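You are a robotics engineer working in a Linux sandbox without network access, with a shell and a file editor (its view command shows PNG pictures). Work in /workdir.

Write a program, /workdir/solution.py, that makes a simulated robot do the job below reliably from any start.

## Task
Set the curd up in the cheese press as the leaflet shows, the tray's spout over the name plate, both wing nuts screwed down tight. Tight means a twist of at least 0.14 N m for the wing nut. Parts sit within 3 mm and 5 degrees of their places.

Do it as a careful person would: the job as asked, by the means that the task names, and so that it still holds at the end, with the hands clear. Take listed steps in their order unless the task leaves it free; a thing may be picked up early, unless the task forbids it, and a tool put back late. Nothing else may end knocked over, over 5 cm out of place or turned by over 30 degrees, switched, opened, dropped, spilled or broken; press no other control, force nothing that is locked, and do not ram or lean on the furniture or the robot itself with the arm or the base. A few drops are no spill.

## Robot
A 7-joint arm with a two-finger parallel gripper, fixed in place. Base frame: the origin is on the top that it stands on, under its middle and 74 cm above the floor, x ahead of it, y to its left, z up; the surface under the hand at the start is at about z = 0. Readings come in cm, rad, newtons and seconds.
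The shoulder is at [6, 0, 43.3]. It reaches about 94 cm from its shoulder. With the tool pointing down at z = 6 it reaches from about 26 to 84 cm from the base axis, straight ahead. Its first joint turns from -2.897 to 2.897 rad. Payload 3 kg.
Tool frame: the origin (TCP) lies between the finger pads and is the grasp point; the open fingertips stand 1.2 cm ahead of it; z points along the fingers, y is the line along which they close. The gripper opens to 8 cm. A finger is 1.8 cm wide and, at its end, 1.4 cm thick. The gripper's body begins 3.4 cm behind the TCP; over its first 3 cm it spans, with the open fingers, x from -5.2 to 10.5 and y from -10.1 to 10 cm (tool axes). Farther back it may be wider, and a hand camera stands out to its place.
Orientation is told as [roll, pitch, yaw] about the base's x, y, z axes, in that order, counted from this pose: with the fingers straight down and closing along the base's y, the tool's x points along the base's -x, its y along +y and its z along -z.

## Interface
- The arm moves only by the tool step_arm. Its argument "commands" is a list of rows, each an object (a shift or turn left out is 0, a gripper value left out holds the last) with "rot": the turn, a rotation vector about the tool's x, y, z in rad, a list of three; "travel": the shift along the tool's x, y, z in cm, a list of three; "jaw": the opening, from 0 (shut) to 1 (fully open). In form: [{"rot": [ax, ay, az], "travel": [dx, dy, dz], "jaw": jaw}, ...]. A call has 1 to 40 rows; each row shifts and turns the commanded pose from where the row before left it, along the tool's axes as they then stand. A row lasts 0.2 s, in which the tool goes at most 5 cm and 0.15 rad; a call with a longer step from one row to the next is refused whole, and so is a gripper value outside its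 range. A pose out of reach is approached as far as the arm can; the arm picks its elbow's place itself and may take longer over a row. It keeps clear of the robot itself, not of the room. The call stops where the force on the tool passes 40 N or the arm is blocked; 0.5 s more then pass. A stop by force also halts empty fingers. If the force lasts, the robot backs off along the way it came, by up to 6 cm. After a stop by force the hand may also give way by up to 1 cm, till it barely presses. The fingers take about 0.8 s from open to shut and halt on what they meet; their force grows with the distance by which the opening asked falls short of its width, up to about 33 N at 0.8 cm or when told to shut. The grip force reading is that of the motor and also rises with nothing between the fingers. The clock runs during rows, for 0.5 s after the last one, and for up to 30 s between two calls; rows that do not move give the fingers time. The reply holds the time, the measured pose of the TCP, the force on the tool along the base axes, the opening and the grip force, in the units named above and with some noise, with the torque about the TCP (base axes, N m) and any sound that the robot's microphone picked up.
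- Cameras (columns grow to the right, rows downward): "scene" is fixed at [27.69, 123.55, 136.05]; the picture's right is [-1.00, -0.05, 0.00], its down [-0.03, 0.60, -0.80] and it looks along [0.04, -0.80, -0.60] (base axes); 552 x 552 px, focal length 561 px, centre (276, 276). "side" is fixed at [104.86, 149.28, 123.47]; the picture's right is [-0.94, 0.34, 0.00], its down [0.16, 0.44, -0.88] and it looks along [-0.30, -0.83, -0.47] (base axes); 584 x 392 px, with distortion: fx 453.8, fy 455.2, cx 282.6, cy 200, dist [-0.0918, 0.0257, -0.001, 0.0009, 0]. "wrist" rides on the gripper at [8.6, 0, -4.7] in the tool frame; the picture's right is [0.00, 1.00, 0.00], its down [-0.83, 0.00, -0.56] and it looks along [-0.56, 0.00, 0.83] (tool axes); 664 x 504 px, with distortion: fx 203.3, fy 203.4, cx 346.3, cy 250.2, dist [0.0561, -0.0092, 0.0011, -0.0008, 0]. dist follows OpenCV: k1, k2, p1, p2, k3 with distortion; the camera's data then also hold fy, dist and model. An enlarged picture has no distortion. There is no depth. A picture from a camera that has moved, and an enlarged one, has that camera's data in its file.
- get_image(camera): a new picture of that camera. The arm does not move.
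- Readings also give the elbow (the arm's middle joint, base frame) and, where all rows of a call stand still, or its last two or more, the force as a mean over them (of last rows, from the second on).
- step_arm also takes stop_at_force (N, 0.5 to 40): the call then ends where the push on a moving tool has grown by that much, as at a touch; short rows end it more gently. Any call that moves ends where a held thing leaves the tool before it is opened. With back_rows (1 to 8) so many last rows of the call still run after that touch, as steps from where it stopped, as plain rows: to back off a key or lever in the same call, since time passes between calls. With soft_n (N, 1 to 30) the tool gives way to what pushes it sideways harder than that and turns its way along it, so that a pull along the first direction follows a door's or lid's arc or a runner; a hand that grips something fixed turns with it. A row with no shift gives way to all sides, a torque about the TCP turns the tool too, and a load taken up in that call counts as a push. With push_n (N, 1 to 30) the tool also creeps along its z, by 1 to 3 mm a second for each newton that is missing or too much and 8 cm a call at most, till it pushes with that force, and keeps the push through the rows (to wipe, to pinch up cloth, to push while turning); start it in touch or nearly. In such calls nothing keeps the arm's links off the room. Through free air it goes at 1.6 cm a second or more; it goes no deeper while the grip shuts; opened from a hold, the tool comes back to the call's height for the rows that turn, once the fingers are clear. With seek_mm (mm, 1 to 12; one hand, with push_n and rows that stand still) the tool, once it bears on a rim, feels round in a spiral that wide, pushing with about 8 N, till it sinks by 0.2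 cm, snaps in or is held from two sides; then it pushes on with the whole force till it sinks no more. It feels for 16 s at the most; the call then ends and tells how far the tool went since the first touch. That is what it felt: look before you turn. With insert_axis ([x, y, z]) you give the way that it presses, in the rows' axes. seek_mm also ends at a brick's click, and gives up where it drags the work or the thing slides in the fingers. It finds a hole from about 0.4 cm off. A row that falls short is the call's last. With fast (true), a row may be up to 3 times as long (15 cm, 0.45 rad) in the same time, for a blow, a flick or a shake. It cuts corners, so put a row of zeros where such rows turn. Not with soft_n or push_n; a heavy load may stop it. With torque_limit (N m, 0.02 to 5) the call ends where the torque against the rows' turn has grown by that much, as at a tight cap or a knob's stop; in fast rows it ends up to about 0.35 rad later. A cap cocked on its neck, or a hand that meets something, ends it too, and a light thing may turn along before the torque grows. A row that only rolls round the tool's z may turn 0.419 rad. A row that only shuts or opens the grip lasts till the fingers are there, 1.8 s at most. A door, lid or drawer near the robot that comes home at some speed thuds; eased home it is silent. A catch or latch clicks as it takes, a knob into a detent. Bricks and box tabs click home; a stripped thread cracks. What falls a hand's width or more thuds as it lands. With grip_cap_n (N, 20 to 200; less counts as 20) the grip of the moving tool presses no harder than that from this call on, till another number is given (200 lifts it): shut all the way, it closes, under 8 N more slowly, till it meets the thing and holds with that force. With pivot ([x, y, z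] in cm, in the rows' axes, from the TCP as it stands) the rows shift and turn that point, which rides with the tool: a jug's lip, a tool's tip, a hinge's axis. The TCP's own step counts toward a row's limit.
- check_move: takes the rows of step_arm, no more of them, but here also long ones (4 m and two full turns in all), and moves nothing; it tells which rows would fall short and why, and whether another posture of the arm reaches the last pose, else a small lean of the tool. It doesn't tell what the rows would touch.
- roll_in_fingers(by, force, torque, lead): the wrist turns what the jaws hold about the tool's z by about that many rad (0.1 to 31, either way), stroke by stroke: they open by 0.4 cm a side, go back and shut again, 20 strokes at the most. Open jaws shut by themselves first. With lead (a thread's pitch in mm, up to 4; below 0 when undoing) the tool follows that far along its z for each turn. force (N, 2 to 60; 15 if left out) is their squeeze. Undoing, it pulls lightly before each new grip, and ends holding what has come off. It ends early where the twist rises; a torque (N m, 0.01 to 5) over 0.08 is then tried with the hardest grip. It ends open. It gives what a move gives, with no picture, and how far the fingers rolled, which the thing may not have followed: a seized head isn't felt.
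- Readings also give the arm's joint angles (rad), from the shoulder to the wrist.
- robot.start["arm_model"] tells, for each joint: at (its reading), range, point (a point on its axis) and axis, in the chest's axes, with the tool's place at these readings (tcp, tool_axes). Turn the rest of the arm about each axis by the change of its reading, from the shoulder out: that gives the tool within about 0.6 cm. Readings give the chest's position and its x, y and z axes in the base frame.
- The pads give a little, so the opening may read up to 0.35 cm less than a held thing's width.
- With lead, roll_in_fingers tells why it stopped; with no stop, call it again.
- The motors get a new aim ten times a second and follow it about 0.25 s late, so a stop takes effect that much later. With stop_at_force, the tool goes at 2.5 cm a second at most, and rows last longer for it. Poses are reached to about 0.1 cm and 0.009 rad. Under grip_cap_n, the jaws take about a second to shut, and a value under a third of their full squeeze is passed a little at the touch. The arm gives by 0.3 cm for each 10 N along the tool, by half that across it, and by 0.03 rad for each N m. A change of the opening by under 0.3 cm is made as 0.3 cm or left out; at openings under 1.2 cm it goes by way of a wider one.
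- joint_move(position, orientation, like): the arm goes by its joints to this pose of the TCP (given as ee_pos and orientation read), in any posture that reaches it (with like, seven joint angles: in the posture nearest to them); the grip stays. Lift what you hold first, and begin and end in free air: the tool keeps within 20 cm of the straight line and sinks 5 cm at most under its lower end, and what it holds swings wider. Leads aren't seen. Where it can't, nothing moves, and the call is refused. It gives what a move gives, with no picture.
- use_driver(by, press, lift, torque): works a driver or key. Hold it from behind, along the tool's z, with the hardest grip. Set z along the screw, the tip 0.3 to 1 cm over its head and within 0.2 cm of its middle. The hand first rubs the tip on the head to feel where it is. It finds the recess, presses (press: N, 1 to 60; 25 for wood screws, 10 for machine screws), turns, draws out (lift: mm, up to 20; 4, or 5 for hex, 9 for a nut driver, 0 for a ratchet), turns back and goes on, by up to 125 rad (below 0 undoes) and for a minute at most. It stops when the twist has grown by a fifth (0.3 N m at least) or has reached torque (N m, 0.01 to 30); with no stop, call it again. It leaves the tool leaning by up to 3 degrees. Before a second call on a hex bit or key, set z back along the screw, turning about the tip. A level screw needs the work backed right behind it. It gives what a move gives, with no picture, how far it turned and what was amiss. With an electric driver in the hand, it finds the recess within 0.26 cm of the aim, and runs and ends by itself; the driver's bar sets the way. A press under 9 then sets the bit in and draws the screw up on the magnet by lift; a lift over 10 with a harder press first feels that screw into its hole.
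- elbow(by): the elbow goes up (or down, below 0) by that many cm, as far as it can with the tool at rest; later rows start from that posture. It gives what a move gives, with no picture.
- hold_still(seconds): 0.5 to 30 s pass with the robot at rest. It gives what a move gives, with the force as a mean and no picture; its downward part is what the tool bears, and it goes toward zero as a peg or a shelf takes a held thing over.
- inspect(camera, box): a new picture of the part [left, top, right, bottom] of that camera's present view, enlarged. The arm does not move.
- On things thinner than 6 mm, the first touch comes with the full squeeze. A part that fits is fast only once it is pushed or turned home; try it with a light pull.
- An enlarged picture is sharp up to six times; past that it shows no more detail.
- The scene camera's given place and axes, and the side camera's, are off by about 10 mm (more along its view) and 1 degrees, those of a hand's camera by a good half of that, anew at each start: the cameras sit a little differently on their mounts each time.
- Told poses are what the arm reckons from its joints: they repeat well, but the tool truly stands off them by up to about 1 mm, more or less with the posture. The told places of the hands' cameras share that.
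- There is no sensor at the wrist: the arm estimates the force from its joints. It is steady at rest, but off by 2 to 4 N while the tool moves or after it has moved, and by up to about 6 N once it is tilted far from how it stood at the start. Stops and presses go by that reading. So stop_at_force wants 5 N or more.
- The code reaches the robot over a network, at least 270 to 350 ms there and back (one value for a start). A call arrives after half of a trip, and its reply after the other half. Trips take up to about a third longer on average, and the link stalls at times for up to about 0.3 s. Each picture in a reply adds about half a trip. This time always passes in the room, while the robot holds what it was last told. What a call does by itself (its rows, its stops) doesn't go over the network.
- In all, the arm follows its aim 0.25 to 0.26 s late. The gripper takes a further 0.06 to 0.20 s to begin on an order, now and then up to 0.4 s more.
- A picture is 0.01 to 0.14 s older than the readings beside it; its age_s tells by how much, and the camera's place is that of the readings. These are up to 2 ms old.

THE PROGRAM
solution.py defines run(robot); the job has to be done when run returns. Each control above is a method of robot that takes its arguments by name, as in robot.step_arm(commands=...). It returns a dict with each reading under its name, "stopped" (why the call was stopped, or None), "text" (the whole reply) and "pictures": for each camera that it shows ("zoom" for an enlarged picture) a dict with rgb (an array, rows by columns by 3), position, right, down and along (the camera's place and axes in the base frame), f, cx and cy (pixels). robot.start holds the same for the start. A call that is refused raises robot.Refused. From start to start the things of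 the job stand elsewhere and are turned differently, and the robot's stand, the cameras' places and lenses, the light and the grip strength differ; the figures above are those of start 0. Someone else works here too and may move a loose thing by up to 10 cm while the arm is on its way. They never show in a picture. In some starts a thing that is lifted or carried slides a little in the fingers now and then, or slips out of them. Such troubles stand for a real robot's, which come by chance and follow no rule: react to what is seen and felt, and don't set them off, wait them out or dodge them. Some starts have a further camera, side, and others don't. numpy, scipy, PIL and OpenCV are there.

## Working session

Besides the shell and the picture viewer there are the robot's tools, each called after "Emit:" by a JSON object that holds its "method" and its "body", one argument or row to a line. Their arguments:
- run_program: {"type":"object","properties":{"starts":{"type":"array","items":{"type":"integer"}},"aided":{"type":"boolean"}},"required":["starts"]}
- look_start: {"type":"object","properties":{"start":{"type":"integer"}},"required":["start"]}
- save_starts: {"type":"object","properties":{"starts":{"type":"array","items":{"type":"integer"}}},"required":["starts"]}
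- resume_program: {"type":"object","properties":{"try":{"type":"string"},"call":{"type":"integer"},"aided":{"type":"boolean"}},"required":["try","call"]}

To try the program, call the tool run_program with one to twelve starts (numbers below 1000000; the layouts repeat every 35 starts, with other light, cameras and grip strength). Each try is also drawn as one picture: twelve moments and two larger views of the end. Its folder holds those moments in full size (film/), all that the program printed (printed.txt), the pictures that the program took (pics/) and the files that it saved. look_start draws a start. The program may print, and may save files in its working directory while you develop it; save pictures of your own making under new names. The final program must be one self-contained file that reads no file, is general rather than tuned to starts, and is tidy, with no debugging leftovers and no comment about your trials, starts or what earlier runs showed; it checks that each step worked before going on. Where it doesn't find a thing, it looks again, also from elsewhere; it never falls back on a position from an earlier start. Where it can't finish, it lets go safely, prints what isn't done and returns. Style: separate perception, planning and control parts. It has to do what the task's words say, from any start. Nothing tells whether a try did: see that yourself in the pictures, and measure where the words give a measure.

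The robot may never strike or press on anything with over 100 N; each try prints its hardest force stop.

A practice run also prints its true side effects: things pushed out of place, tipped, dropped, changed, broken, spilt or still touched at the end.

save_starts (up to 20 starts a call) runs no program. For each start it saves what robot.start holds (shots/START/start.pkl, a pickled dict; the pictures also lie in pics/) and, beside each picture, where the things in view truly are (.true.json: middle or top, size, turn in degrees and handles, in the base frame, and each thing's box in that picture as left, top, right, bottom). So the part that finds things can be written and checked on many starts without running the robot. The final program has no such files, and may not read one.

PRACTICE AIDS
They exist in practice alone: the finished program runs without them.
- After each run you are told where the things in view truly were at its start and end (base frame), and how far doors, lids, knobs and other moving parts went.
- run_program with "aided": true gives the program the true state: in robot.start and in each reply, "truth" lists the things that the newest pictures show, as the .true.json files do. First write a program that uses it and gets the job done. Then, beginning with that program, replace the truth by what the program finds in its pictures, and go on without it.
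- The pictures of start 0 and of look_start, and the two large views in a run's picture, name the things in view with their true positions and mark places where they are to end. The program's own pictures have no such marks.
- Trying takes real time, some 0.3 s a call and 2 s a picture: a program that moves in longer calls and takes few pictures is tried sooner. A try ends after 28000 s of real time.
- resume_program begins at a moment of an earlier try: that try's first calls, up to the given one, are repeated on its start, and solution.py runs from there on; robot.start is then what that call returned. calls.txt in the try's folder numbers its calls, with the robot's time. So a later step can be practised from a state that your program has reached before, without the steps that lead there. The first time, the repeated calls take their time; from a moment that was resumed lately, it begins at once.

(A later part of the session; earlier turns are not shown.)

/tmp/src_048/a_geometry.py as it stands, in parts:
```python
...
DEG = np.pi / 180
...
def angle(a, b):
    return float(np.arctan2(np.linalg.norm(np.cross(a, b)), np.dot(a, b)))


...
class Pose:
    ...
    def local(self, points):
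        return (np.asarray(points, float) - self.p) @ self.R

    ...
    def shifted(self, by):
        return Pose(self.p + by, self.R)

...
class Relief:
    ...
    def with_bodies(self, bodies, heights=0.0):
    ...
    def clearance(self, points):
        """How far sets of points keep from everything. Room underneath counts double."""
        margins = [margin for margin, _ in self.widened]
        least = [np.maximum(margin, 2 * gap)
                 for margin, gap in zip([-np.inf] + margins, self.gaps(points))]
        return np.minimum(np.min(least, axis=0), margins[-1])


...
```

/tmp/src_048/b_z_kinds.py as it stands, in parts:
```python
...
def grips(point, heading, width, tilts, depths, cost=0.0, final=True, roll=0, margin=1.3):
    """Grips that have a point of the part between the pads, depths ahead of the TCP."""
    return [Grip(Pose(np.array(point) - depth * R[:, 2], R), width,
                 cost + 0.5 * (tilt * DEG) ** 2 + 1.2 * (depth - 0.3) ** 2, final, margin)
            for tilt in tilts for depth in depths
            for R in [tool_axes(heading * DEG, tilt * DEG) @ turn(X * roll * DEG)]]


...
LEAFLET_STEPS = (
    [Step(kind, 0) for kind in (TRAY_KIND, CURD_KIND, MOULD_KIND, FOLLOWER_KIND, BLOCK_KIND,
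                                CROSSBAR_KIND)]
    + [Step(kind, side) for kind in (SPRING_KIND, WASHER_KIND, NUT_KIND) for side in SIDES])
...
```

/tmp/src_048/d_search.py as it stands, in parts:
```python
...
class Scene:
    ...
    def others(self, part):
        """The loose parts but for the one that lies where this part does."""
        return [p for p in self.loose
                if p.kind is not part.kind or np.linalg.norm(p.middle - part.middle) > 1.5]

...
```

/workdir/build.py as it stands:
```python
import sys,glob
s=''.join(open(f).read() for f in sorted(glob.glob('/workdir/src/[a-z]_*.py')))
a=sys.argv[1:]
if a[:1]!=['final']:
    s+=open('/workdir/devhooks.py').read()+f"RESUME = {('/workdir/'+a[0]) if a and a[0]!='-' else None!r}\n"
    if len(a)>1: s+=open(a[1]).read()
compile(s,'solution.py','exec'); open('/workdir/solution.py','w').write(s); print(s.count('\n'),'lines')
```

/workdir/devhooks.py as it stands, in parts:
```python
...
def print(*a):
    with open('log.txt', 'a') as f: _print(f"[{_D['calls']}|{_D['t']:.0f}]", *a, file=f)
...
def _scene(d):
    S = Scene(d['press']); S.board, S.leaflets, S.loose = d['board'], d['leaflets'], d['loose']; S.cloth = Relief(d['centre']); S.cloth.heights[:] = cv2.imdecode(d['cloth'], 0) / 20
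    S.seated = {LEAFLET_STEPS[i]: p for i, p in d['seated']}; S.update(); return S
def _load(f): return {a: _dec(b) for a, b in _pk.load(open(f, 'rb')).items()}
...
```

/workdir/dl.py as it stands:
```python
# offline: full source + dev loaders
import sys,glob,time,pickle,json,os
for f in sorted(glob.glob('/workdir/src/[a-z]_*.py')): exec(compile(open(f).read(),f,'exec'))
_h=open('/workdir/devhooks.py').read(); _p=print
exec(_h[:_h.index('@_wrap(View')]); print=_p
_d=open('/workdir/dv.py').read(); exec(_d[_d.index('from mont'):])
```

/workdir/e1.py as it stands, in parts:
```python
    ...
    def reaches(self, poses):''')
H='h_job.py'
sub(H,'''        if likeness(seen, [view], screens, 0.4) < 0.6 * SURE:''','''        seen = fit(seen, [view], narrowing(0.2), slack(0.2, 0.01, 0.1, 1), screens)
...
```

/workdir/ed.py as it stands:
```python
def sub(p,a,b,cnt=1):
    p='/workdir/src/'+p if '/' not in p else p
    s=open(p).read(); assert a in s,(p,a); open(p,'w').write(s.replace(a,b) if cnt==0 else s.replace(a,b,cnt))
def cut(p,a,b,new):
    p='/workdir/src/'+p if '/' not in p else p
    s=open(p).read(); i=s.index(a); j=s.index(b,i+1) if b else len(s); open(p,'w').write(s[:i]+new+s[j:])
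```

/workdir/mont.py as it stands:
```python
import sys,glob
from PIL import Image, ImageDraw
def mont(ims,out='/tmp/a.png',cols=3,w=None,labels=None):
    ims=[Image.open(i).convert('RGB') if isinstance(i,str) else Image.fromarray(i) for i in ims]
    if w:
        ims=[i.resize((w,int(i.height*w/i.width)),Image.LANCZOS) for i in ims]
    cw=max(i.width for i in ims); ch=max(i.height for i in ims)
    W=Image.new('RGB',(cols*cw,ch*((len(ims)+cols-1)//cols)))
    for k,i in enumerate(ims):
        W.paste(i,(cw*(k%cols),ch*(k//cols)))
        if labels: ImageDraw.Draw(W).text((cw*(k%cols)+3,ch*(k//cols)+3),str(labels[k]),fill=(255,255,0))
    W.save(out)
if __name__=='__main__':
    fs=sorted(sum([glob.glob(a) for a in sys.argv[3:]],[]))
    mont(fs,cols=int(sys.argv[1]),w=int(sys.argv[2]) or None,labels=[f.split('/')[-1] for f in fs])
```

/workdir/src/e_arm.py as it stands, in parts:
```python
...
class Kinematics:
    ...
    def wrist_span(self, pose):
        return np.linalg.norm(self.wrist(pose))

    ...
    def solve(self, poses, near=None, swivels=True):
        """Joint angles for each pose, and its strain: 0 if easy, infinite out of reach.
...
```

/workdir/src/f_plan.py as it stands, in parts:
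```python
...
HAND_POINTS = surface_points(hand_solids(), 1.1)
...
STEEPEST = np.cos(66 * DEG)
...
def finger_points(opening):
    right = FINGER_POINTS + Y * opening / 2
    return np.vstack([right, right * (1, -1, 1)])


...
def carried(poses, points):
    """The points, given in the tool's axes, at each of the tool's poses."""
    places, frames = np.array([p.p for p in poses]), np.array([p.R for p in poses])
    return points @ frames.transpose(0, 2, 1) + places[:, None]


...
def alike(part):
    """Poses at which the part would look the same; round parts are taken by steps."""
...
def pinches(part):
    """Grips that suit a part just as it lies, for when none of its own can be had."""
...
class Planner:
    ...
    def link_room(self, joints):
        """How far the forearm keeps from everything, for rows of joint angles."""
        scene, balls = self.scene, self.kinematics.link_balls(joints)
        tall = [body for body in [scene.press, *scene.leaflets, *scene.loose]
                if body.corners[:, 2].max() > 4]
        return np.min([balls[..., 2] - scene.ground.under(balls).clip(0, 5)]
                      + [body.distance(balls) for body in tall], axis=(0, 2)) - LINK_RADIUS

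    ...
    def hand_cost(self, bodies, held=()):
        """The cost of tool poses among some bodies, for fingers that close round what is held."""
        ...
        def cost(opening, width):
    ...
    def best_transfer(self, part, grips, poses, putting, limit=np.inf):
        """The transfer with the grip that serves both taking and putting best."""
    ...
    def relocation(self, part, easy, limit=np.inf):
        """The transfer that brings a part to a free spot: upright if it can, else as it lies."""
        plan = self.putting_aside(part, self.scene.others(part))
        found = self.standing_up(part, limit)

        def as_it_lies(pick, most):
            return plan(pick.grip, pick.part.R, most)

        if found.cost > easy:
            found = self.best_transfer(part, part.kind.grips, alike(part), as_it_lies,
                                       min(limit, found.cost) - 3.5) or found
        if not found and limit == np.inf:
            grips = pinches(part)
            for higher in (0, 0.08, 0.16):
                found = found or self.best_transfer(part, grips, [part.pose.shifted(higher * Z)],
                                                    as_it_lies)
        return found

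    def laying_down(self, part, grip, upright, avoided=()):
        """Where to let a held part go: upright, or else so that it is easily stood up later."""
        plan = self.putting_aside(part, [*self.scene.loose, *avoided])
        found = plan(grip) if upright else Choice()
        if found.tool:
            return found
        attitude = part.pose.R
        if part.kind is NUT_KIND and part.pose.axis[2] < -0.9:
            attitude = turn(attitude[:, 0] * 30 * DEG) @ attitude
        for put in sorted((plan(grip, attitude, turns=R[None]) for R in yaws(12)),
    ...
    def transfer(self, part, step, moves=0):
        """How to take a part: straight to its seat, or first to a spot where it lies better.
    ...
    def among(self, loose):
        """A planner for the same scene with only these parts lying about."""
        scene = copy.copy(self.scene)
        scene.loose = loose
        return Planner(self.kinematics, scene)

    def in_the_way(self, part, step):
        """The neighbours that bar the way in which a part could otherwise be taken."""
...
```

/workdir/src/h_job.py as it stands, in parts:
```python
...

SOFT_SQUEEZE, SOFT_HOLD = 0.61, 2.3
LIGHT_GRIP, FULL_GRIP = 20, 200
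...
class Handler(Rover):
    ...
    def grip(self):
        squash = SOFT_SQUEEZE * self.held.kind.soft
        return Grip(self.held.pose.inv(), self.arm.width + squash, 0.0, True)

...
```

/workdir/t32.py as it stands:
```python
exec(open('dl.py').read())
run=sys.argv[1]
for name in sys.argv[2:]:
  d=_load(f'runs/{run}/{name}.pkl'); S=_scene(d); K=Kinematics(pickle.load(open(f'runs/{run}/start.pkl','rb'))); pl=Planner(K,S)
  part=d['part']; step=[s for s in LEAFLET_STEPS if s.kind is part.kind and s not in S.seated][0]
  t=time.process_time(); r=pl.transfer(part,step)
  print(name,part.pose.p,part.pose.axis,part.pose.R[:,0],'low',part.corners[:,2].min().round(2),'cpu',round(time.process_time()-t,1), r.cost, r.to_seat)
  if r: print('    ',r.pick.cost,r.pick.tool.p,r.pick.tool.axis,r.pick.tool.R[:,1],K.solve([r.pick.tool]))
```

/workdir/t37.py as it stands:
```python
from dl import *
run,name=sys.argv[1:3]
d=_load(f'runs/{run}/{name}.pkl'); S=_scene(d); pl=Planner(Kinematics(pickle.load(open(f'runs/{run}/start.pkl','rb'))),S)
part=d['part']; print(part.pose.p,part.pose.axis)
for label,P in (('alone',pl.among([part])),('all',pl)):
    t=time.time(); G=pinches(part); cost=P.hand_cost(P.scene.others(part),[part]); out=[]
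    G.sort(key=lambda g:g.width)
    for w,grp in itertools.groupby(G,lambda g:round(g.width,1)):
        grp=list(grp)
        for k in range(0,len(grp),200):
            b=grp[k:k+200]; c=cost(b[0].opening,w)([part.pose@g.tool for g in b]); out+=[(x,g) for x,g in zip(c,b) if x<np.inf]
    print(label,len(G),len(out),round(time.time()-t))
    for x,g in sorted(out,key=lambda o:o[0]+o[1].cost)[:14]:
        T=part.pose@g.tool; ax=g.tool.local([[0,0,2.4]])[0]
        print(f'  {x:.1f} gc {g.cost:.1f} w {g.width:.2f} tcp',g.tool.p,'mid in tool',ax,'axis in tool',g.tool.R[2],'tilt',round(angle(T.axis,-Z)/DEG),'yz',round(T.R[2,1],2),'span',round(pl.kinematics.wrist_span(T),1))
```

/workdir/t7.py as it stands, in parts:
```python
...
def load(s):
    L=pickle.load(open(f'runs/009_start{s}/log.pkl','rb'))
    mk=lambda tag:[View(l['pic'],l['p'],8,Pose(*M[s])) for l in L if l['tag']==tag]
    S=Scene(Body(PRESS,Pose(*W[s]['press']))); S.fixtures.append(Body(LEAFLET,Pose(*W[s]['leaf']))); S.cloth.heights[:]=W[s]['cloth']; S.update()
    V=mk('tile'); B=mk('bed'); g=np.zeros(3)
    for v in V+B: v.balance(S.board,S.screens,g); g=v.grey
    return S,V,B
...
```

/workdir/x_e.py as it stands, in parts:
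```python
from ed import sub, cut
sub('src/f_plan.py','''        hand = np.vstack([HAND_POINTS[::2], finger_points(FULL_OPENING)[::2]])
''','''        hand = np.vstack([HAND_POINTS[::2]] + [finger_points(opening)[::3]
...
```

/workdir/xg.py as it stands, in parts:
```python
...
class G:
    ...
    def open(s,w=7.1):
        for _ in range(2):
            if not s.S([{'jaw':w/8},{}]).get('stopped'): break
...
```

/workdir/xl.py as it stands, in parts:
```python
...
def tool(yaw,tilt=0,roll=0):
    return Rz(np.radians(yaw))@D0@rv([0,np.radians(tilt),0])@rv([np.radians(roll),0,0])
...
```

```bash
cd /workdir && sed -i "1s/.*/exec(open('dl.py').read())/" t37.py && OMP_NUM_THREADS=1 python3 t37.py 067_start157 exam_62
```

```text
[80.95 41.3   0.8 ] [0.25 0.24 0.94]
alone 13432 44 12
  1.8 gc 1.8 w 5.83 tcp [0.05 1.31 3.03] mid in tool [0.   0.05 1.45] axis in tool [ 0.9  -0.08 -0.43] tilt 45 yz 0.0 span 71.5
  1.6 gc 2.2 w 5.81 tcp [0.06 1.44 3.09] mid in tool [-0.    0.06  1.6 ] axis in tool [ 0.9  -0.08 -0.43] tilt 45 yz 0.0 span 71.3
  1.5 gc 2.3 w 5.76 tcp [0.09 1.58 3.16] mid in tool [-0.    0.08  1.75] axis in tool [ 0.9  -0.08 -0.43] tilt 45 yz 0.0 span 71.2
  1.5 gc 2.5 w 5.73 tcp [0.08 1.71 3.22] mid in tool [-0.    0.07  1.9 ] axis in tool [ 0.9  -0.08 -0.43] tilt 45 yz 0.0 span 71.0
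  1.6 gc 2.5 w 5.80 tcp [0.07 1.4  3.52] mid in tool [-0.4   0.1   1.75] axis in tool [ 0.9  -0.08 -0.43] tilt 45 yz 0.0 span 71.3
  1.6 gc 2.6 w 5.75 tcp [0.07 1.61 2.73] mid in tool [0.4  0.02 1.6 ] axis in tool [ 0.9  -0.08 -0.43] tilt 45 yz 0.0 span 71.2
  2.1 gc 2.1 w 5.83 tcp [0.05 1.34 2.6 ] mid in tool [0.4  0.01 1.3 ] axis in tool [ 0.9  -0.08 -0.43] tilt 45 yz 0.0 span 71.5
  1.5 gc 2.7 w 5.69 tcp [0.1  1.75 2.8 ] mid in tool [0.4  0.05 1.75] axis in tool [ 0.9  -0.08 -0.43] tilt 45 yz 0.0 span 71.0
  1.9 gc 2.3 w 5.85 tcp [0.05 1.27 3.45] mid in tool [-0.4   0.08  1.6 ] axis in tool [ 0.9  -0.08 -0.43] tilt 45 yz 0.0 span 71.5
  1.9 gc 2.5 w 5.79 tcp [0.07 1.48 2.67] mid in tool [0.4  0.03 1.45] axis in tool [ 0.9  -0.08 -0.43] tilt 45 yz 0.0 span 71.3
  1.5 gc 2.8 w 5.79 tcp [0.08 1.54 3.59] mid in tool [-0.4  0.1  1.9] axis in tool [ 0.9  -0.08 -0.43] tilt 45 yz 0.0 span 71.2
  1.7 gc 2.9 w 5.86 tcp [0.07 1.23 3.88] mid in tool [-0.8   0.13  1.75] axis in tool [ 0.9  -0.08 -0.43] tilt 45 yz 0.0 span 71.4
  2.2 gc 2.4 w 5.81 tcp [0.06 1.38 2.17] mid in tool [ 0.8  -0.02  1.15] axis in tool [ 0.9  -0.08 -0.43] tilt 45 yz 0.0 span 71.5
  2.0 gc 2.5 w 5.79 tcp [0.07 1.52 2.24] mid in tool [ 0.8  -0.01  1.3 ] axis in tool [ 0.9  -0.08 -0.43] tilt 45 yz 0.0 span 71.3
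all 13432 0 12
```

```bash
cd /workdir && for f in runs/*_start17 runs/*_start52 runs/*_start87 runs/*_start122; do echo $f; sed -n '/STEP curd/,/STEP mould/p' $f/log.txt | grep -v "hand\|lower\|seat " | cut -c1-150 | head -14; done; cat > t38.py <<'EOF'
exec(open('dl.py').read())
run,name=sys.argv[1:3]
d=_load(f'runs/{run}/{name}.pkl'); S=_scene(d); pl=Planner(Kinematics(pickle.load(open(f'runs/{run}/start.pkl','rb'))),S)
part=d['part']; P=pl.among([part]); cost=P.hand_cost([],[part])(7.1,5.8)
poses=alike(part)
for h in (2.4,3.0,3.6):
 for depth in (0.3,0.55,0.8):
  o=[]
  for tilt in range(-90,91,5):
    g=grips((0,0,h),0,5.8,(tilt,),(depth,))[0]
    T=[p@g.tool for p in poses]; T=[t for t in T if t.R[2,2]<-STEEPEST and abs(t.R[2,1])<.45]
    if not T: continue
    c=cost(T); k=c.argmin()
    if c[k]<np.inf: o.append(f'{tilt}:{c[k]:.1f}/{angle(T[k].axis,-Z)/DEG:.0f}')
  print(h,depth,o)
EOF
OMP_NUM_THREADS=1 python3 t38.py 067_start157 exam_62; python3 mont.py 2 520 runs/067_start157/ov_0062*exam.jpg runs/067_start157/film/*0*.png 2>/dev/null; ls runs/067_start157/film | head
```

```text
runs/008_start17
runs/009_start17
runs/026_start52
[60|118] STEP curd 0  cpu 20
[71|146]  exam curd at [-35.68  -0.84   3.05] axis [-0.34  0.    0.94] [0.86, 0.85]
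[71|146]   plan seat=False 3.8+0.1 tilt 45>45 lean 20 grip [0.05 1.44 3.09] w 5.8 cpu 32
[82|198]      STOP row 2: the arm was blocked [80.55, 41.2, 4.73] [-0.5, 0.8, 0.3]
[83|200] Setback with the curd: the fingers met something on their way to the curd
[90|214] press [56.82 15.81 -0.04] -135.08 0.66
[107|243] SURVEY ['cur[-36.  -1.]', 'mou[-20. -13.]', 'fol[-36. -15.]', 'blo[27. 13.]', 'cro[  3. -16.]', 'spr[19. 16.]', 'spr[21. -3.]', 'was[24.  1.
[113|261]  exam curd at [-35.74  -0.93   3.08] axis [-0.34  0.    0.94] [0.85, 0.83]
[113|261] Setback with the curd: no way to take it was found
[119|300] press [56.82 15.83 -0.07] -135.13 0.64
[132|323] SURVEY ['cur[-36.  -1.]', 'mou[-20. -13.]', 'fol[-37. -15.]', 'blo[27. 13.]', 'cro[  3. -16.]', 'spr[19. 16.]', 'spr[21. -3.]', 'was[17.  1.
[138|342]  exam curd at [-35.69  -0.96   3.15] axis [-0.34  0.01  0.94] [0.84, 0.82]
[138|342]   plan seat=False 3.7+0.1 tilt 45>45 lean 20 grip [0.39 1.01 2.92] w 5.8 cpu 32
[147|390]      STOP row 12: the arm was blocked [80.95, 41.4, 5.06] [-0.5, 0.5, 0.2]
runs/028_start87
[76|138] STEP curd 0  cpu 24
[86|158]  exam curd at [-35.72  -1.02   3.03] axis [-0.34  0.    0.94] [0.82, 0.79]
[86|158]   plan seat=False 3.5+0.1 tilt 45>45 lean 20 grip [-0.06  1.44  3.09] w 5.8 cpu 37
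[94|201]  exam mould at [-20.29 -12.66   4.48] axis [0. 0. 1.] [0.77, 0.73]
[116|244]   plan seat=False 3.5+0.1 tilt 45>45 lean 20 grip [-0.06  1.44  3.09] w 5.8 cpu 36
[129|299]   close True 5.7895636162626465 5.04 5.4
[149|334]  exam curd at [-19.93 -14.83   3.57] axis [-0.  0.  1.] [0.75, 0.87]
[149|334]   plan seat=True 0.1+0.4 tilt 0>0 lean 0 grip [0.  0.  3.3] w 5.8 cpu 0
[161|359]   close True 5.8 5.04 4.5
[185|398] STEP mould 0  cpu 145
runs/030_start87
runs/047_start122
[57|112] STEP curd 0  cpu 31
[63|126]  exam curd at [-35.69  -1.02   3.06] axis [-0.34  0.    0.94] [0.84, 0.84]
[63|126]   plan seat=False 3.7+0.1 tilt 45>45 lean 20 grip [0.7  1.26 3.09] w 5.8 cpu 40
[67|164]  exam mould at [-20.27 -12.63   4.5 ] axis [-0.  0.  1.] [0.74, 0.7]
[86|197]   plan seat=False 3.7+0.1 tilt 45>45 lean 20 grip [0.7  1.26 3.09] w 5.8 cpu 44
[96|244]      STOP row 4: the held thing left the tool [80.53, 41.42, 4.15] [0.9, -1.2, -1.6]
[102|254]   close False 5.8 5.18 2.9 first (5.2, 2.2) mean 2.3
[104|258]   plan seat=False 5.7+0.1 tilt 45>45 lean 20 grip [0.7  1.26 3.09] w 5.8 cpu 41
[112|298]      STOP row 3: the held thing left the tool [80.62, 41.32, 4.16] [1.8, -0.1, -0.6]
[118|308]   close True 5.8 5.2 3.6 first (4.68, 12.3) mean 3.1
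[135|352]  exam curd at [-20.13 -14.59   3.59] axis [-0.  0.  1.] [0.8, 0.85]
[135|352]   plan seat=True 0.1+0.4 tilt 0>0 lean 0 grip [0.  0.  3.3] w 5.8 cpu 0
[143|367]      STOP row 3: the held thing left the tool [60.95, 40.42, 4.56] [1.4, 0.3, 2.4]
[149|377]   close True 5.8 4.96 4.5 first (4.96, 4.6) mean 4.0
2.4 0.3 []
2.4 0.55 []
2.4 0.8 []
3.0 0.3 []
3.0 0.55 []
3.0 0.8 []
3.6 0.3 []
3.6 0.55 []
3.6 0.8 []
00_0s.png
01_30s.png
02_89s.png
03_114s.png
04_152s.png
05_198s.png
06_287s.png
07_368s.png
08_469s.png
09_588s.pngsed: can't read runs/008_start17/log.txt: No such file or directory
sed: can't read runs/009_start17/log.txt: No such file or directory
```

View /workdir/runs/067_start157/film.png

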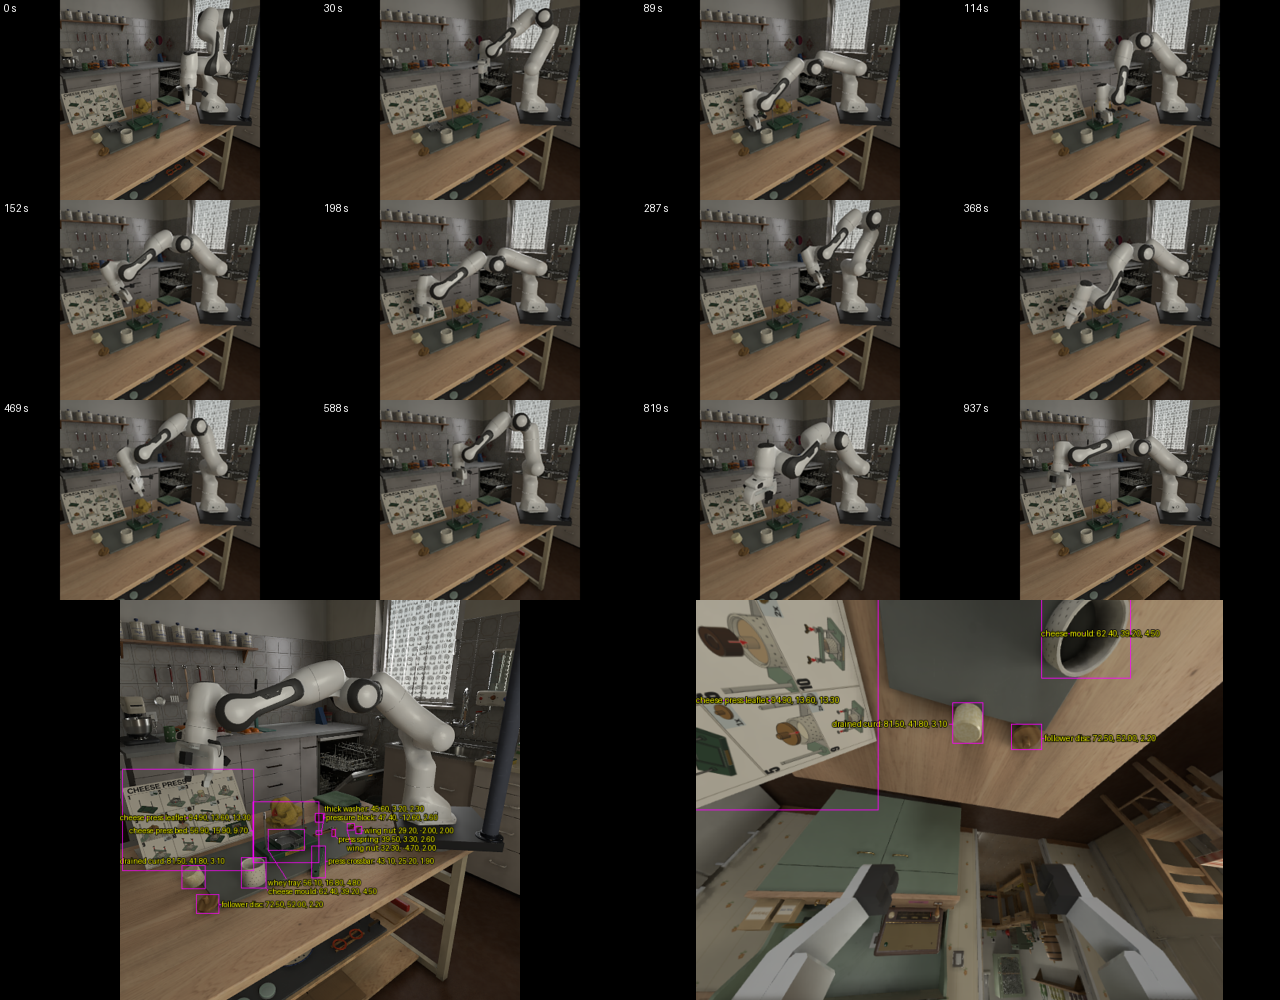

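```bash
cd /workdir && cat >> t38.py <<'EOF'
print('--- reach only / fingers / hand')
K=pl.kinematics
for depth in (0.3,0.8):
  for tilt in range(-90,91,5):
    g=grips((0,0,3.0),0,5.8,(tilt,),(depth,))[0]
    T=[p@g.tool for p in poses]; T=[t for t in T if t.R[2,2]<-np.cos(80*DEG) and abs(t.R[2,1])<.45]
    if not T: continue
    sp=np.array([K.wrist_span(t) for t in T]); k=sp.argmin(); t=T[k]
    if sp[k]>73.5: continue
    q,st=K.solve([t]); R=S.standing.with_bodies([S.stand,part])
    print(depth,tilt,'tilt',round(angle(t.axis,-Z)/DEG),'span',sp[k].round(1),'strain',st.round(1),'q',q[0],'hand',R.clearance(carried([t],HAND_POINTS)).round(2),'fing',S.standing.clearance(carried([t],finger_points(7.1))).round(2),'link',P.link_room(q).round(1))
EOF
OMP_NUM_THREADS=1 python3 t38.py 067_start157 exam_62 | tail -32
```

```text
3.6 0.3 []
3.6 0.55 []
3.6 0.8 []
--- reach only / fingers / hand
0.3 -75 tilt 55 span 73.1 strain [inf] q [ 0.43  1.7   0.44  0.54  0.89  0.06 -1.47] hand [-4.59] fing [1.5] link [5.2]
0.3 -70 tilt 51 span 72.8 strain [inf] q [ 0.52  1.7  -0.13  0.38 -0.07  0.04  0.13] hand [-3.34] fing [1.5] link [2.]
0.3 -65 tilt 46 span 72.5 strain [inf] q [ 0.51  1.7  -0.05  0.39 -0.16  0.15  0.13] hand [-1.63] fing [1.5] link [1.8]
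0.3 -60 tilt 41 span 72.5 strain [inf] q [ 0.51  1.7  -0.03  0.38 -0.15  0.27  0.1 ] hand [0.12] fing [1.5] link [2.4]
0.3 -55 tilt 36 span 72.7 strain [inf] q [ 0.53  1.7  -0.08  0.49 -0.07  0.33  0.07] hand [0.36] fing [1.5] link [2.]
0.3 -50 tilt 31 span 73.1 strain [inf] q [ 0.52  1.7  -0.05  0.25 -0.07  0.55  0.05] hand [0.5] fing [1.5] link [5.4]
0.3 50 tilt 31 span 73.1 strain [inf] q [ 0.52  1.7  -0.05  0.25 -0.07  0.55 -3.09] hand [0.5] fing [1.5] link [5.4]
0.3 55 tilt 36 span 72.7 strain [inf] q [ 0.46  1.7   0.11  0.49 -0.37  0.34 -2.97] hand [0.5] fing [1.5] link [1.1]
0.3 60 tilt 41 span 72.5 strain [inf] q [ 0.51  1.7  -0.03  0.38 -0.15  0.27 -3.04] hand [0.26] fing [1.5] link [2.4]
0.3 65 tilt 46 span 72.5 strain [inf] q [ 0.51  1.7  -0.05  0.39 -0.16  0.15 -3.01] hand [0.5] fing [1.5] link [1.8]
0.3 70 tilt 51 span 72.8 strain [inf] q [ 0.52  1.7  -0.13  0.38 -0.08  0.05 -3.01] hand [0.5] fing [1.5] link [2.]
0.3 75 tilt 55 span 73.1 strain [inf] q [ 0.17  1.7   0.59  0.85 -0.35 -0.14 -3.62] hand [0.5] fing [1.5] link [-1.2]
0.8 -80 tilt 60 span 73.2 strain [inf] q [ 0.25  1.7   0.88  0.69  0.81 -0.08 -1.85] hand [-6.03] fing [1.5] link [5.1]
0.8 -75 tilt 55 span 72.6 strain [inf] q [ 0.41  1.7   0.48  0.56  0.84  0.05 -1.46] hand [-4.02] fing [1.5] link [5.1]
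0.8 -70 tilt 51 span 72.3 strain [inf] q [ 0.55  1.7  -0.15  0.63 -0.07 -0.06  0.15] hand [-2.7] fing [1.5] link [-0.]
0.8 -65 tilt 46 span 72.0 strain [inf] q [ 0.53  1.7  -0.1   0.58 -0.1   0.07  0.13] hand [-0.94] fing [1.5] link [1.3]
0.8 -60 tilt 41 span 72.0 strain [inf] q [ 0.52  1.7  -0.07  0.53 -0.11  0.21  0.11] hand [0.62] fing [1.5] link [1.6]
0.8 -55 tilt 36 span 72.3 strain [inf] q [ 0.53  1.7  -0.08  0.48 -0.07  0.34  0.07] hand [0.88] fing [1.5] link [2.1]
0.8 -50 tilt 31 span 72.7 strain [inf] q [ 0.53  1.7  -0.07  0.43 -0.05  0.47  0.06] hand [0.88] fing [1.5] link [2.4]
0.8 -45 tilt 26 span 73.4 strain [inf] q [ 0.54  1.5  -0.07  0.75 -0.06  0.43  0.06] hand [0.88] fing [1.5] link [3.3]
0.8 45 tilt 26 span 73.4 strain [inf] q [ 0.54  1.5  -0.07  0.75 -0.05  0.43 -3.08] hand [1.14] fing [1.5] link [3.3]
0.8 50 tilt 31 span 72.7 strain [inf] q [ 0.52  1.7  -0.05  0.33 -0.07  0.52 -3.09] hand [0.88] fing [1.5] link [3.9]
0.8 55 tilt 36 span 72.3 strain [inf] q [ 0.53  1.7  -0.08  0.48 -0.06  0.34 -3.07] hand [0.88] fing [1.5] link [2.1]
0.8 60 tilt 41 span 72.0 strain [inf] q [ 0.52  1.7  -0.07  0.53 -0.11  0.21 -3.04] hand [0.88] fing [1.5] link [1.6]
0.8 65 tilt 46 span 72.0 strain [inf] q [ 0.53  1.7  -0.1   0.58 -0.1   0.07 -3.01] hand [0.88] fing [1.5] link [1.3]
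0.8 70 tilt 51 span 72.3 strain [inf] q [ 0.55  1.7  -0.15  0.63 -0.07 -0.06 -3.  ] hand [0.88] fing [1.5] link [-0.]
0.8 75 tilt 55 span 72.6 strain [inf] q [ 0.17  1.7   0.61  0.84 -0.32 -0.13 -3.62] hand [0.88] fing [1.5] link [-0.3]
0.8 80 tilt 60 span 73.2 strain [inf] q [ 0.18  1.7   0.79  0.64 -0.59 -0.12 -3.62] hand [0.5] fing [1.5] link [-1.6]
```

```bash
cd /workdir && python3 - <<'EOF'
from ed import *
sub('f_plan.py','''            grips = pinches(part)
            for higher in (0, 0.08, 0.16):
                found = found or self.best_transfer(part, grips, [part.pose.shifted(higher * Z)],
                                                    as_it_lies)
        return found
''','''            grips = pinches(part)
            for pose in (part.pose.shifted(higher * Z) for higher in (0, 0.08, 0.16)):
                found = found or self.best_transfer(part, self.possible(part, grips, pose), [pose],
                                                    as_it_lies)
        return found

    def possible(self, part, grips, pose):
        """Those of a great many grips for which there is room, sifted batch by batch."""
        cost = self.hand_cost(self.scene.others(part), [part])
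        for _, wide in itertools.groupby(sorted(grips, key=lambda grip: grip.width),
                                         lambda grip: round(grip.width / 0.04)):
            while batch := list(itertools.islice(wide, 200)):
                costs = cost(batch[0].opening, batch[0].width)([pose @ g.tool for g in batch])
                yield from itertools.compress(batch, np.isfinite(costs))
''')
EOF
(OMP_NUM_THREADS=1 python3 t10.py 1 17 & OMP_NUM_THREADS=1 python3 t32.py 067_start157 exam_62; wait)
```

```text
exam_62 [80.95 41.3   0.8 ] [0.25 0.24 0.94] [-0.56  0.83 -0.06] low -0.09 cpu 37.3 inf True
17  cur!!FAIL fol(3.3+0.1)[6s]P>14 win(0.8+0.4)[6s]P>6 win(2.3+0.6)[8s]>90(0.8+0.5)[8s]P>6 78s
```

```bash
cd /workdir && sed -n '/STEP curd/,/STEP mould/p' runs/067_start120/log.txt | cut -c1-170; echo; grep -c "Setback with the curd: the part has slipped" runs/0[2-5]*/log.txt | grep -v ":0"; echo; sed -n '/STEP wing nut/,$p' runs/067_start115/log.txt | cut -c1-170 | head -14; grep -B6 -A6 "40 N" runs/067_start145/log.txt | cut -c1-200
```

```text
[98|220] STEP curd 0  cpu 65
[105|234]  exam curd at [-31.47   7.2    3.6 ] axis [ 0. -0.  1.] [0.8, 0.85]
[105|234]   plan seat=True 0.3+0.4 tilt 0>0 lean 0 grip [0.  0.  3.3] w 5.8 cpu 0
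[119|260]   close True 5.8 5.26 3.7 first (5.26, 2.7) mean 3.3
[122|264]   hand 0.81 d [-0.09  0.    0.21] rot [ 0.1  0.  -0. ] w 5.24
[124|275]      STOP row 6: the held thing left the tool [41.74, 65.38, 24.65] [1.5, 0.6, -0.2]
[124|275]      SOUND ['heard: thud']
[126|280] Setback with the curd: the part has slipped from the fingers
[133|289] press [34.09 36.56 -0.07] -90.16 0.64
[145|307] SURVEY ['cur[-29.   8.]', 'mou[-18. -11.]', 'fol[-30. -22.]', 'blo[24.  9.]', 'cro[ -2. -16.]', 'spr[ 9. 16.]', 'spr[21. 15.]', 'was[24.  1.]', 'was[17.  1.]', 
[150|326]  exam curd at [-29.28   7.64   3.67] axis [-0.  0.  1.] [0.84, 0.81]
[150|326]   plan seat=True 0.1+0.4 tilt 0>0 lean 0 grip [0.  0.  3.3] w 5.8 cpu 0
[164|355]   close True 5.8 5.32 2.4 first (5.32, 2.4) mean 2.4
[167|358]   hand 0.88 d [-0.07 -0.    0.12] rot [-0.  -0.1 -0. ] w 5.32
[170|379]      STOP row 12: the held thing left the tool [34.88, 38.16, 24.42] [2.2, 0.6, -1.7]
[171|385]      SOUND ['heard: thud']
[172|388] Setback with the curd: the part has slipped from the fingers
[178|395] press [33.95 36.57 -0.11] -90.19 0.6
[183|403]   seat check curd: 0.19 off [-0.15  0.13  1.21] tilt 0.9 BAD
[198|425] SURVEY ['cur[-1.  1.]', 'mou[-18. -10.]', 'fol[-30. -21.]', 'blo[24.  9.]', 'cro[ -2. -16.]', 'spr[ 9. 16.]', 'spr[21. 15.]', 'was[24.  1.]', 'was[17.  1.]', 'w
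[202|442]  exam curd at [-1.29  1.    6.9 ] axis [ 0.08 -0.05  1.  ] [0.82, 0.81]
[202|442]   plan seat=True 1.0+0.4 tilt 6>0 lean 0 grip [0.  0.  3.3] w 5.8 cpu 0
[211|460]      STOP row 4: the held thing left the tool [34.84, 37.79, 7.7] [1.1, -1.0, -0.1]
[217|470]   close False 5.8 5.28 1.9 first (4.72, 11.4) mean 2.1
[219|474]   plan seat=True 1.6+0.4 tilt 6>0 lean 0 grip [0.  0.  3.3] w 5.8 cpu 0
[237|504]   close True 5.8 5.24 2.7 first (5.24, 2.8) mean 2.6
[240|507]   hand 0.82 d [-0.16  0.    0.21] rot [-0.1 -0.8 -0.2] w 5.24
[241|510]      STOP row 6: the held thing left the tool [35.12, 37.52, 16.19] [0.8, 0.3, -1.9]
[243|515] Setback with the curd: the part has slipped from the fingers
[249|526] press [34.05 36.6  -0.09] -90.04 0.61
[253|533]   seat check curd: 0.80 off [0.27 0.41 0.07] tilt 0.4 BAD
[257|540]  exam curd at [-0.38  0.27  6.56] axis [-0. -0.  1.] [0.77, 0.79]
[257|540]   plan seat=True 2.4+0.4 tilt 0>0 lean 0 grip [0.  0.  3.3] w 5.8 cpu 0
[273|571]   close True 5.8 5.24 2.9 first (5.26, 3.4) mean 2.8
[276|574]   hand 0.78 d [-0.07 -0.    0.12] rot [0.1 0.1 0.2] w 5.22
[279|587]   hand 0.71 d [ 0.03  0.01 -0.02] rot [-0.2 -0.2  0.2] w 5.22
[279|587]   seat shift [-0.03 -0.08  0.  ]
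[285|598]   lower True [0.03 0.04 0.  ] drop 0.0 F [ 1.4 -1.1  1.9]
[291|612]   seat check curd: 0.82 off [0.03 0.07 0.14] tilt 0.1 ok
[291|612] STEP mould 0  cpu 111

runs/031_start68/log.txt:1
runs/031_start69/log.txt:1
runs/038_start104/log.txt:1
runs/041_start96/log.txt:1
runs/044_start78/log.txt:9
runs/047_start93/log.txt:1
runs/048_start11/log.txt:1
runs/051_start106/log.txt:1

[390|839] STEP wing nut -1  cpu 127
[397|852]  exam wing nut at [-10.9   -9.68   2.03] axis [-0.97 -0.24 -0.01] [0.62, 0.87]
[397|852]   plan seat=False 1.4+0.2 tilt 3>3 lean 90 grip [-0.27 -0.75  0.8 ] w 1.6 cpu 2
[408|877]   hand 0.80 d [0.14 0.04 0.  ] rot [0.7 1.  0.7] w 1.48
[414|889]   hand 0.82 d [ 0.03  0.01 -0.02] rot [ 0.2 -0.  -0.1] w 1.48
[424|906]  exam wing nut at [-24.68  -4.44   1.98] axis [-0.78 -0.62 -0.  ] [0.88, 0.85]
[424|906]   plan seat=False 3.0+0.6 tilt 45>33 lean 12 grip [-0.2  -0.65  1.52] w 4.1 cpu 4
[435|931]   hand 0.92 d [0.05 0.   0.1 ] rot [0.3 0.2 0.3] w 3.94
[439|940]   hand 0.93 d [ 0.03 -0.01 -0.02] rot [ 0.  -0.  -0.1] w 3.94
[449|957]  exam wing nut at [-19.98 -13.97   2.23] axis [-0.  0.  1.] [0.85, 0.77]
[449|957]   plan seat=True 0.7+0.2 tilt 0>0 lean 0 grip [0.   0.   1.55] w 1.6 cpu 0
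[460|977]   hand 0.79 d [-0.03  0.   -0.01] rot [ 0.2  0.3 -1. ] w 1.62
[464|983]   hand 0.76 d [ 0.01 -0.   -0.01] rot [-0.1 -0.2  0.1] w 1.62
[464|983]   seat shift [ 0.09 -0.05  0.  ]
[439|882]   hand 0.88 d [ 0.  0. -0.] rot [0.2 0.1 0.6] w 3.92
[449|899]  exam wing nut at [30.06 10.    2.25] axis [-0. -0.  1.] [0.84, 0.8]
[449|899]   plan seat=True 2.0+0.2 tilt 0>0 lean 0 grip [0.  0.  1.4] w 1.6 cpu 1
[461|922]   hand 0.70 d [ 0.07 -0.   -0.03] rot [-0.4  0.1 -0.3] w 1.62
[466|932]   hand 0.71 d [-0.  0.  0.] rot [ 0.  -0.3  0.1] w 1.62
[466|932]   seat shift [ 0.07 -0.02  0.  ]
[472|942]      STOP row 6: the force on the tool passed its limit at 40 N (the readings are from after the sto [23.99, 55.08, 19.81] [-1.6, -0.1, -1.2]
[472|942]   lower True [-0.01  0.02  0.3 ] drop 0.0 F [-1.6 -0.1 -1.2]
[474|948]      STOP row 5: F [24.02, 55.05, 19.62] [-3.9, -0.3, -0.3]
[474|948]   thread True -0.19 [-3.9 -0.3 -0.3] [-0.15 -0.34  0.14]
[483|963]   nut -1 z 18.18 d [ 0.05  0.03 -0.07] dyaw 0 sup 0.78 q [ 0.59  0.56  0.66  2.09 -0.57  0.67 -2.24]
[507|1015]   nut -1 z 17.93 d [0.01 0.   0.  ] dyaw -0 sup 0.81 q [ 0.6   0.57  0.65  2.08 -0.57  0.67 -2.24]
[526|1056]   nut -1 z 17.68 d [-0.03  0.01  0.  ] dyaw -1 sup 0.77 q [ 0.6   0.57  0.65  2.08 -0.57  0.66 -2.23]
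```

```bash
cd /workdir && for f in runs/04[478]_start* runs/05[01]_start* runs/067_start*; do echo -n "$(basename $f) slipsAll=$(grep -c 'slipped' $f/log.txt) "; sed -n '/STEP curd/,/STEP mould/p' $f/log.txt | awk '/close (True|False)/{printf " | %s %s", substr($3,1,1), $NF} /   hand /{s=$0; sub(/.* d \[/,"",s); sub(/\].*/,"",s); n=split(s,a," "); printf " (%s,%s)", a[1],a[3]} /slipped/{printf " SLIP"}'; echo; done | cut -c1-230
```

```text
044_start71 slipsAll=0  | T 1.8 (-0.09,0.21) (0.02,0.01)
044_start72 slipsAll=0  | T 2.6 (-0.09,0.19) (0.04,0.03)
044_start73 slipsAll=0  | T 2.9 (0.03,0.09) (0.05,0.2)
044_start74 slipsAll=0  | T 2.4 (0.12,0.83) (-0.01,0.91) (-0.01,0.03)
044_start75 slipsAll=1  | T 2.7 (-0.05,0.09) (0.05,-0.01)
044_start76 slipsAll=3  | T 4.6 (-0.06,0.18) (0.05,-0.03)
044_start77 slipsAll=0  | T 2.6 (-0.13,0.14) (0.12,0.65) (0.05,-0.08)
044_start78 slipsAll=9  | T 13.1 (0.32,0.87) SLIP | T 14.6 SLIP | T 10.5 SLIP | T 1.1 (0.27,0.17) SLIP | T 1.5 (0.05,1.93) SLIP | T 1.5 (0.08,1.1) SLIP | T 1.8 (0.2,1.3) SLIP | T 1.1 (0.12,0.88) SLIP | T 0.8 (0.13,0.91) SLIP | T 2
044_start79 slipsAll=3  | T 3.5 (-0.05,0.21) (0.04,0.08)
044_start80 slipsAll=1  | T 1.9 (0.1,0.08) (0.1,1.09) (0.05,0.05)
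044_start81 slipsAll=1  | T 2.1 (-0.02,0.68) (-0.,0.26)
044_start82 slipsAll=0  | T 3.0 (-0.01,0.03) (0.07,0.11)
047_start118 slipsAll=2  | T 2.9 (-0.01,0.1) (-0.01,0.14)
047_start121 slipsAll=0  | T 3.3 (-0.07,0.08) (0.03,0.06)
047_start122 slipsAll=1  (-0.07,0.06) (-0.02,0.01) | F 2.3 | T 3.1 (-0.36,0.6) (0.03,-0.01) | T 4.0 (0.04,0.17) (0.01,0.03)
047_start124 slipsAll=2  | F 1.9 | F 1.9 | F 1.5 | F 1.7 | F 1.7 | T 1.8 (0.17,0.86) (0.02,1.36) (0.,0.01)
047_start84 slipsAll=0  | T 3.2 (-0.03,0.16) (0.04,0.1)
047_start85 slipsAll=0  | T 2.6 (-0.,0.18) (-0.,0.26)
047_start88 slipsAll=0  | T 4.6 (-0.01,0.06) (0.03,0.01)
047_start90 slipsAll=0  | T 3.1 (-0.06,0.11) (0.03,0.06)
047_start91 slipsAll=5  | F 1.9 | T 2.5 (-0.04,0.02) (0.01,0.02)
047_start92 slipsAll=0  | T 4.6 (0.02,-0.02) (0.01,0.01)
047_start93 slipsAll=2  | T 3.0 (0.,0.14) SLIP | T 3.2 (0.05,0.07) (0.05,0.04)
047_start94 slipsAll=0  | T 2.4 (0.02,0.08) (0.06,0.1)
048_start10 slipsAll=1  | T 5.0 (-0.11,0.14) (0.03,0.02)
048_start11 slipsAll=1  | T 3.6 SLIP | T 3.4 (0.03,0.07) (0.03,0.01)
048_start113 slipsAll=0  | T 3.5 (0.04,0.03) (0.01,0.03)
048_start119 slipsAll=1  | T 3.1 (-0.02,0.17) (0.05,0.27)
048_start125 slipsAll=0  | T 2.9 (0.05,0.07) (0.07,0.1)
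048_start128 slipsAll=0  | T 3.1 (-0.05,0.19) (0.05,0.06)
048_start14 slipsAll=0  | T 3.0 (-0.03,0.28) (0.01,0.46) (-0.,0.)
048_start18 slipsAll=2  | F 2.1 | T 3.0 (0.,0.07) (0.03,-0.)
048_start19 slipsAll=0  | T 3.1 (0.,0.01) (0.02,0.03)
048_start21 slipsAll=2  | T 2.9 (-0.06,0.12) (0.03,0.02)
048_start22 slipsAll=0  | T 2.8 (-0.02,-0.03) (0.,0.06)
048_start8 slipsAll=0  | T 3.4 (-0.09,0.07) (0.01,0.03)
050_start116 slipsAll=0  | F 2.4 | F 1.9 | T 3.0 (0.09,0.12) (0.01,0.01)
050_start154 slipsAll=0  | T 3.3 (0.05,0.12) (0.11,0.04)
050_start160 slipsAll=0  | F 2.0 | T 4.5 (-0.01,0.04) (0.08,-0.02)
050_start23 slipsAll=0  | T 3.3 (0.09,0.24) (0.09,0.49) (0.03,0.07)
050_start24 slipsAll=0  | T 4.1 (-0.06,0.43) (0.03,-0.01)
050_start25 slipsAll=0  | T 3.0 (-0.,0.07) (0.,0.27) (0.02,0.01)
050_start26 slipsAll=0  | T 3.4 (-0.08,0.1) (0.03,-0.)
050_start27 slipsAll=0  | T 3.1 (0.,0.15) (0.04,0.)
050_start28 slipsAll=0  | T 3.2 (0.,0.19) (0.02,0.02)
050_start30 slipsAll=1  | T 3.7 (-0.03,0.37) (0.04,0.38) (0.,-0.01)
050_start31 slipsAll=0  | T 5.6 (-0.02,0.1) (0.06,-0.01)
050_start33 slipsAll=0  | T 3.3 (-0.05,0.06) (0.,0.28) (0.,-0.01)
051_start105 slipsAll=0  | T 5.1 (-0.07,0.12) (0.03,0.03)
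051_start106 slipsAll=2  | T 3.2 SLIP | T 3.0 (-0.06,0.12) (0.03,0.01)
051_start107 slipsAll=0  | T 3.5 (-0.09,0.14) (0.03,-0.01)
051_start108 slipsAll=1  | F 1.6 | T 4.9 (0.08,0.08) (0.02,-0.)
051_start109 slipsAll=1  | T 4.0 (-0.07,0.11) (0.06,0.22)
051_start110 slipsAll=0  | F 1.5 | T 4.5 (0.09,0.05) (0.04,0.02)
051_start131 slipsAll=1  | T 3.7 (-0.02,0.17) (0.02,0.13)
051_start189 slipsAll=2  | T 2.8 (0.01,0.02) (0.31,0.85) (0.03,0.02)
051_start195 slipsAll=2  | F 1.1 | T 3.7 (0.08,0.07) (-0.,0.42) (0.04,0.09)
051_start34 slipsAll=0  | T 3.0 (-0.02,-0.03) (0.05,-0.04)
051_start39 slipsAll=0  | T 3.5 (-0.05,-0.02) (0.02,-0.)
051_start95 slipsAll=1  | T 2.6 (0.,0.14) (0.04,0.34) (0.02,-0.01)
067_start111 slipsAll=1  | T 2.7 (0.2,1.15) | F 1.8 | T 3.1 (0.02,0.13) (-0.,0.12)
067_start112 slipsAll=0  | T 3.5 (-0.03,0.09) (0.02,-0.01)
067_start114 slipsAll=0  | T 2.9 (-0.,-0.01) (0.03,0.01)
067_start115 slipsAll=0  | T 2.9 (-0.04,0.11) (0.02,0.33) (0.01,0.04)
067_start117 slipsAll=1  | T 2.5 (-0.1,0.1) (0.03,-0.01)
067_start120 slipsAll=6  | T 3.3 (-0.09,0.21) SLIP | T 2.4 (-0.07,0.12) SLIP | F 2.1 | T 2.6 (-0.16,0.21) SLIP | T 2.8 (-0.07,0.12) (0.03,-0.02)
067_start143 slipsAll=0  | T 3.4 (-0.05,0.1) (0.06,0.07)
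067_start145 slipsAll=1  | T 3.1 (0.01,0.21) (0.06,-0.) (0.,-0.)
067_start157 slipsAll=0 
067_start163 slipsAll=0  | F 2.3 | T 3.1 (-0.03,0.07) (0.02,0.01)
067_start166 slipsAll=1  | T 3.6 (-0.08,0.27) (0.03,0.06)
067_start230 slipsAll=2  | T 2.9 (-0.03,0.48) (0.13,0.34) (0.03,-0.07)
```

```bash
cd /workdir && python3 - <<'EOF'
from ed import *
sub('h_job.py','SOFT_SQUEEZE, SOFT_HOLD = 0.61, 2.3','SOFT_SQUEEZE, SOFT_HOLD = 0.62, 2.4')
EOF
cat > t39.py <<'EOF'
exec(open('dl.py').read())
run=sys.argv[1]
for name in sys.argv[2:]:
  d=_load(f'runs/{run}/{name}.pkl'); S=_scene(d); K=Kinematics(pickle.load(open(f'runs/{run}/start.pkl','rb'))); pl=Planner(K,S)
  part=d['part']; step=[s for s in LEAFLET_STEPS if s.kind is part.kind and s not in S.seated][0]
  t=time.process_time(); w=pl.in_the_way(part,step); S.loose=[p for p in S.loose if p not in w]; r=pl.transfer(part,step)
  print(name,[p.kind.name for p in w],round(time.process_time()-t),r.cost, r and (r.pick.grip.tool.local([[0,0,2.4]])[0], r.pick.grip.width, K.wrist_span(r.pick.tool)),flush=True)
EOF
(OMP_NUM_THREADS=1 python3 t39.py 067_start157 exam_62 exam_85 exam_108 & OMP_NUM_THREADS=1 python3 t39.py 067_start157 exam_134 exam_157 exam_229; wait); python3 build.py
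```

```text
exam_62 ['mould'] 35 3.8449255532652886 (array([0.  , 0.05, 1.45]), np.float64(5.829430194345678), np.float64(71.45819830441302))
exam_134 ['mould'] 35 3.949548920933816 (array([0.  , 0.06, 1.75]), np.float64(5.768070733822665), np.float64(71.16671490557977))
exam_85 ['mould'] 35 4.040700322791926 (array([0.  , 0.04, 1.3 ]), np.float64(5.874413528655363), np.float64(71.48307895333014))
exam_157 ['mould'] 34 3.9547606582710912 (array([-0.  ,  0.05,  1.45]), np.float64(5.820068060435128), np.float64(71.39105378985631))
exam_108 ['mould'] 33 3.9362766413091013 (array([0.  , 0.05, 1.45]), np.float64(5.830056157564279), np.float64(71.45153829595309))
exam_229 ['mould'] 35 3.919718534547983 (array([-0.  ,  0.05,  1.45]), np.float64(5.821683059361842), np.float64(71.33483383547203))
3224 lines
```

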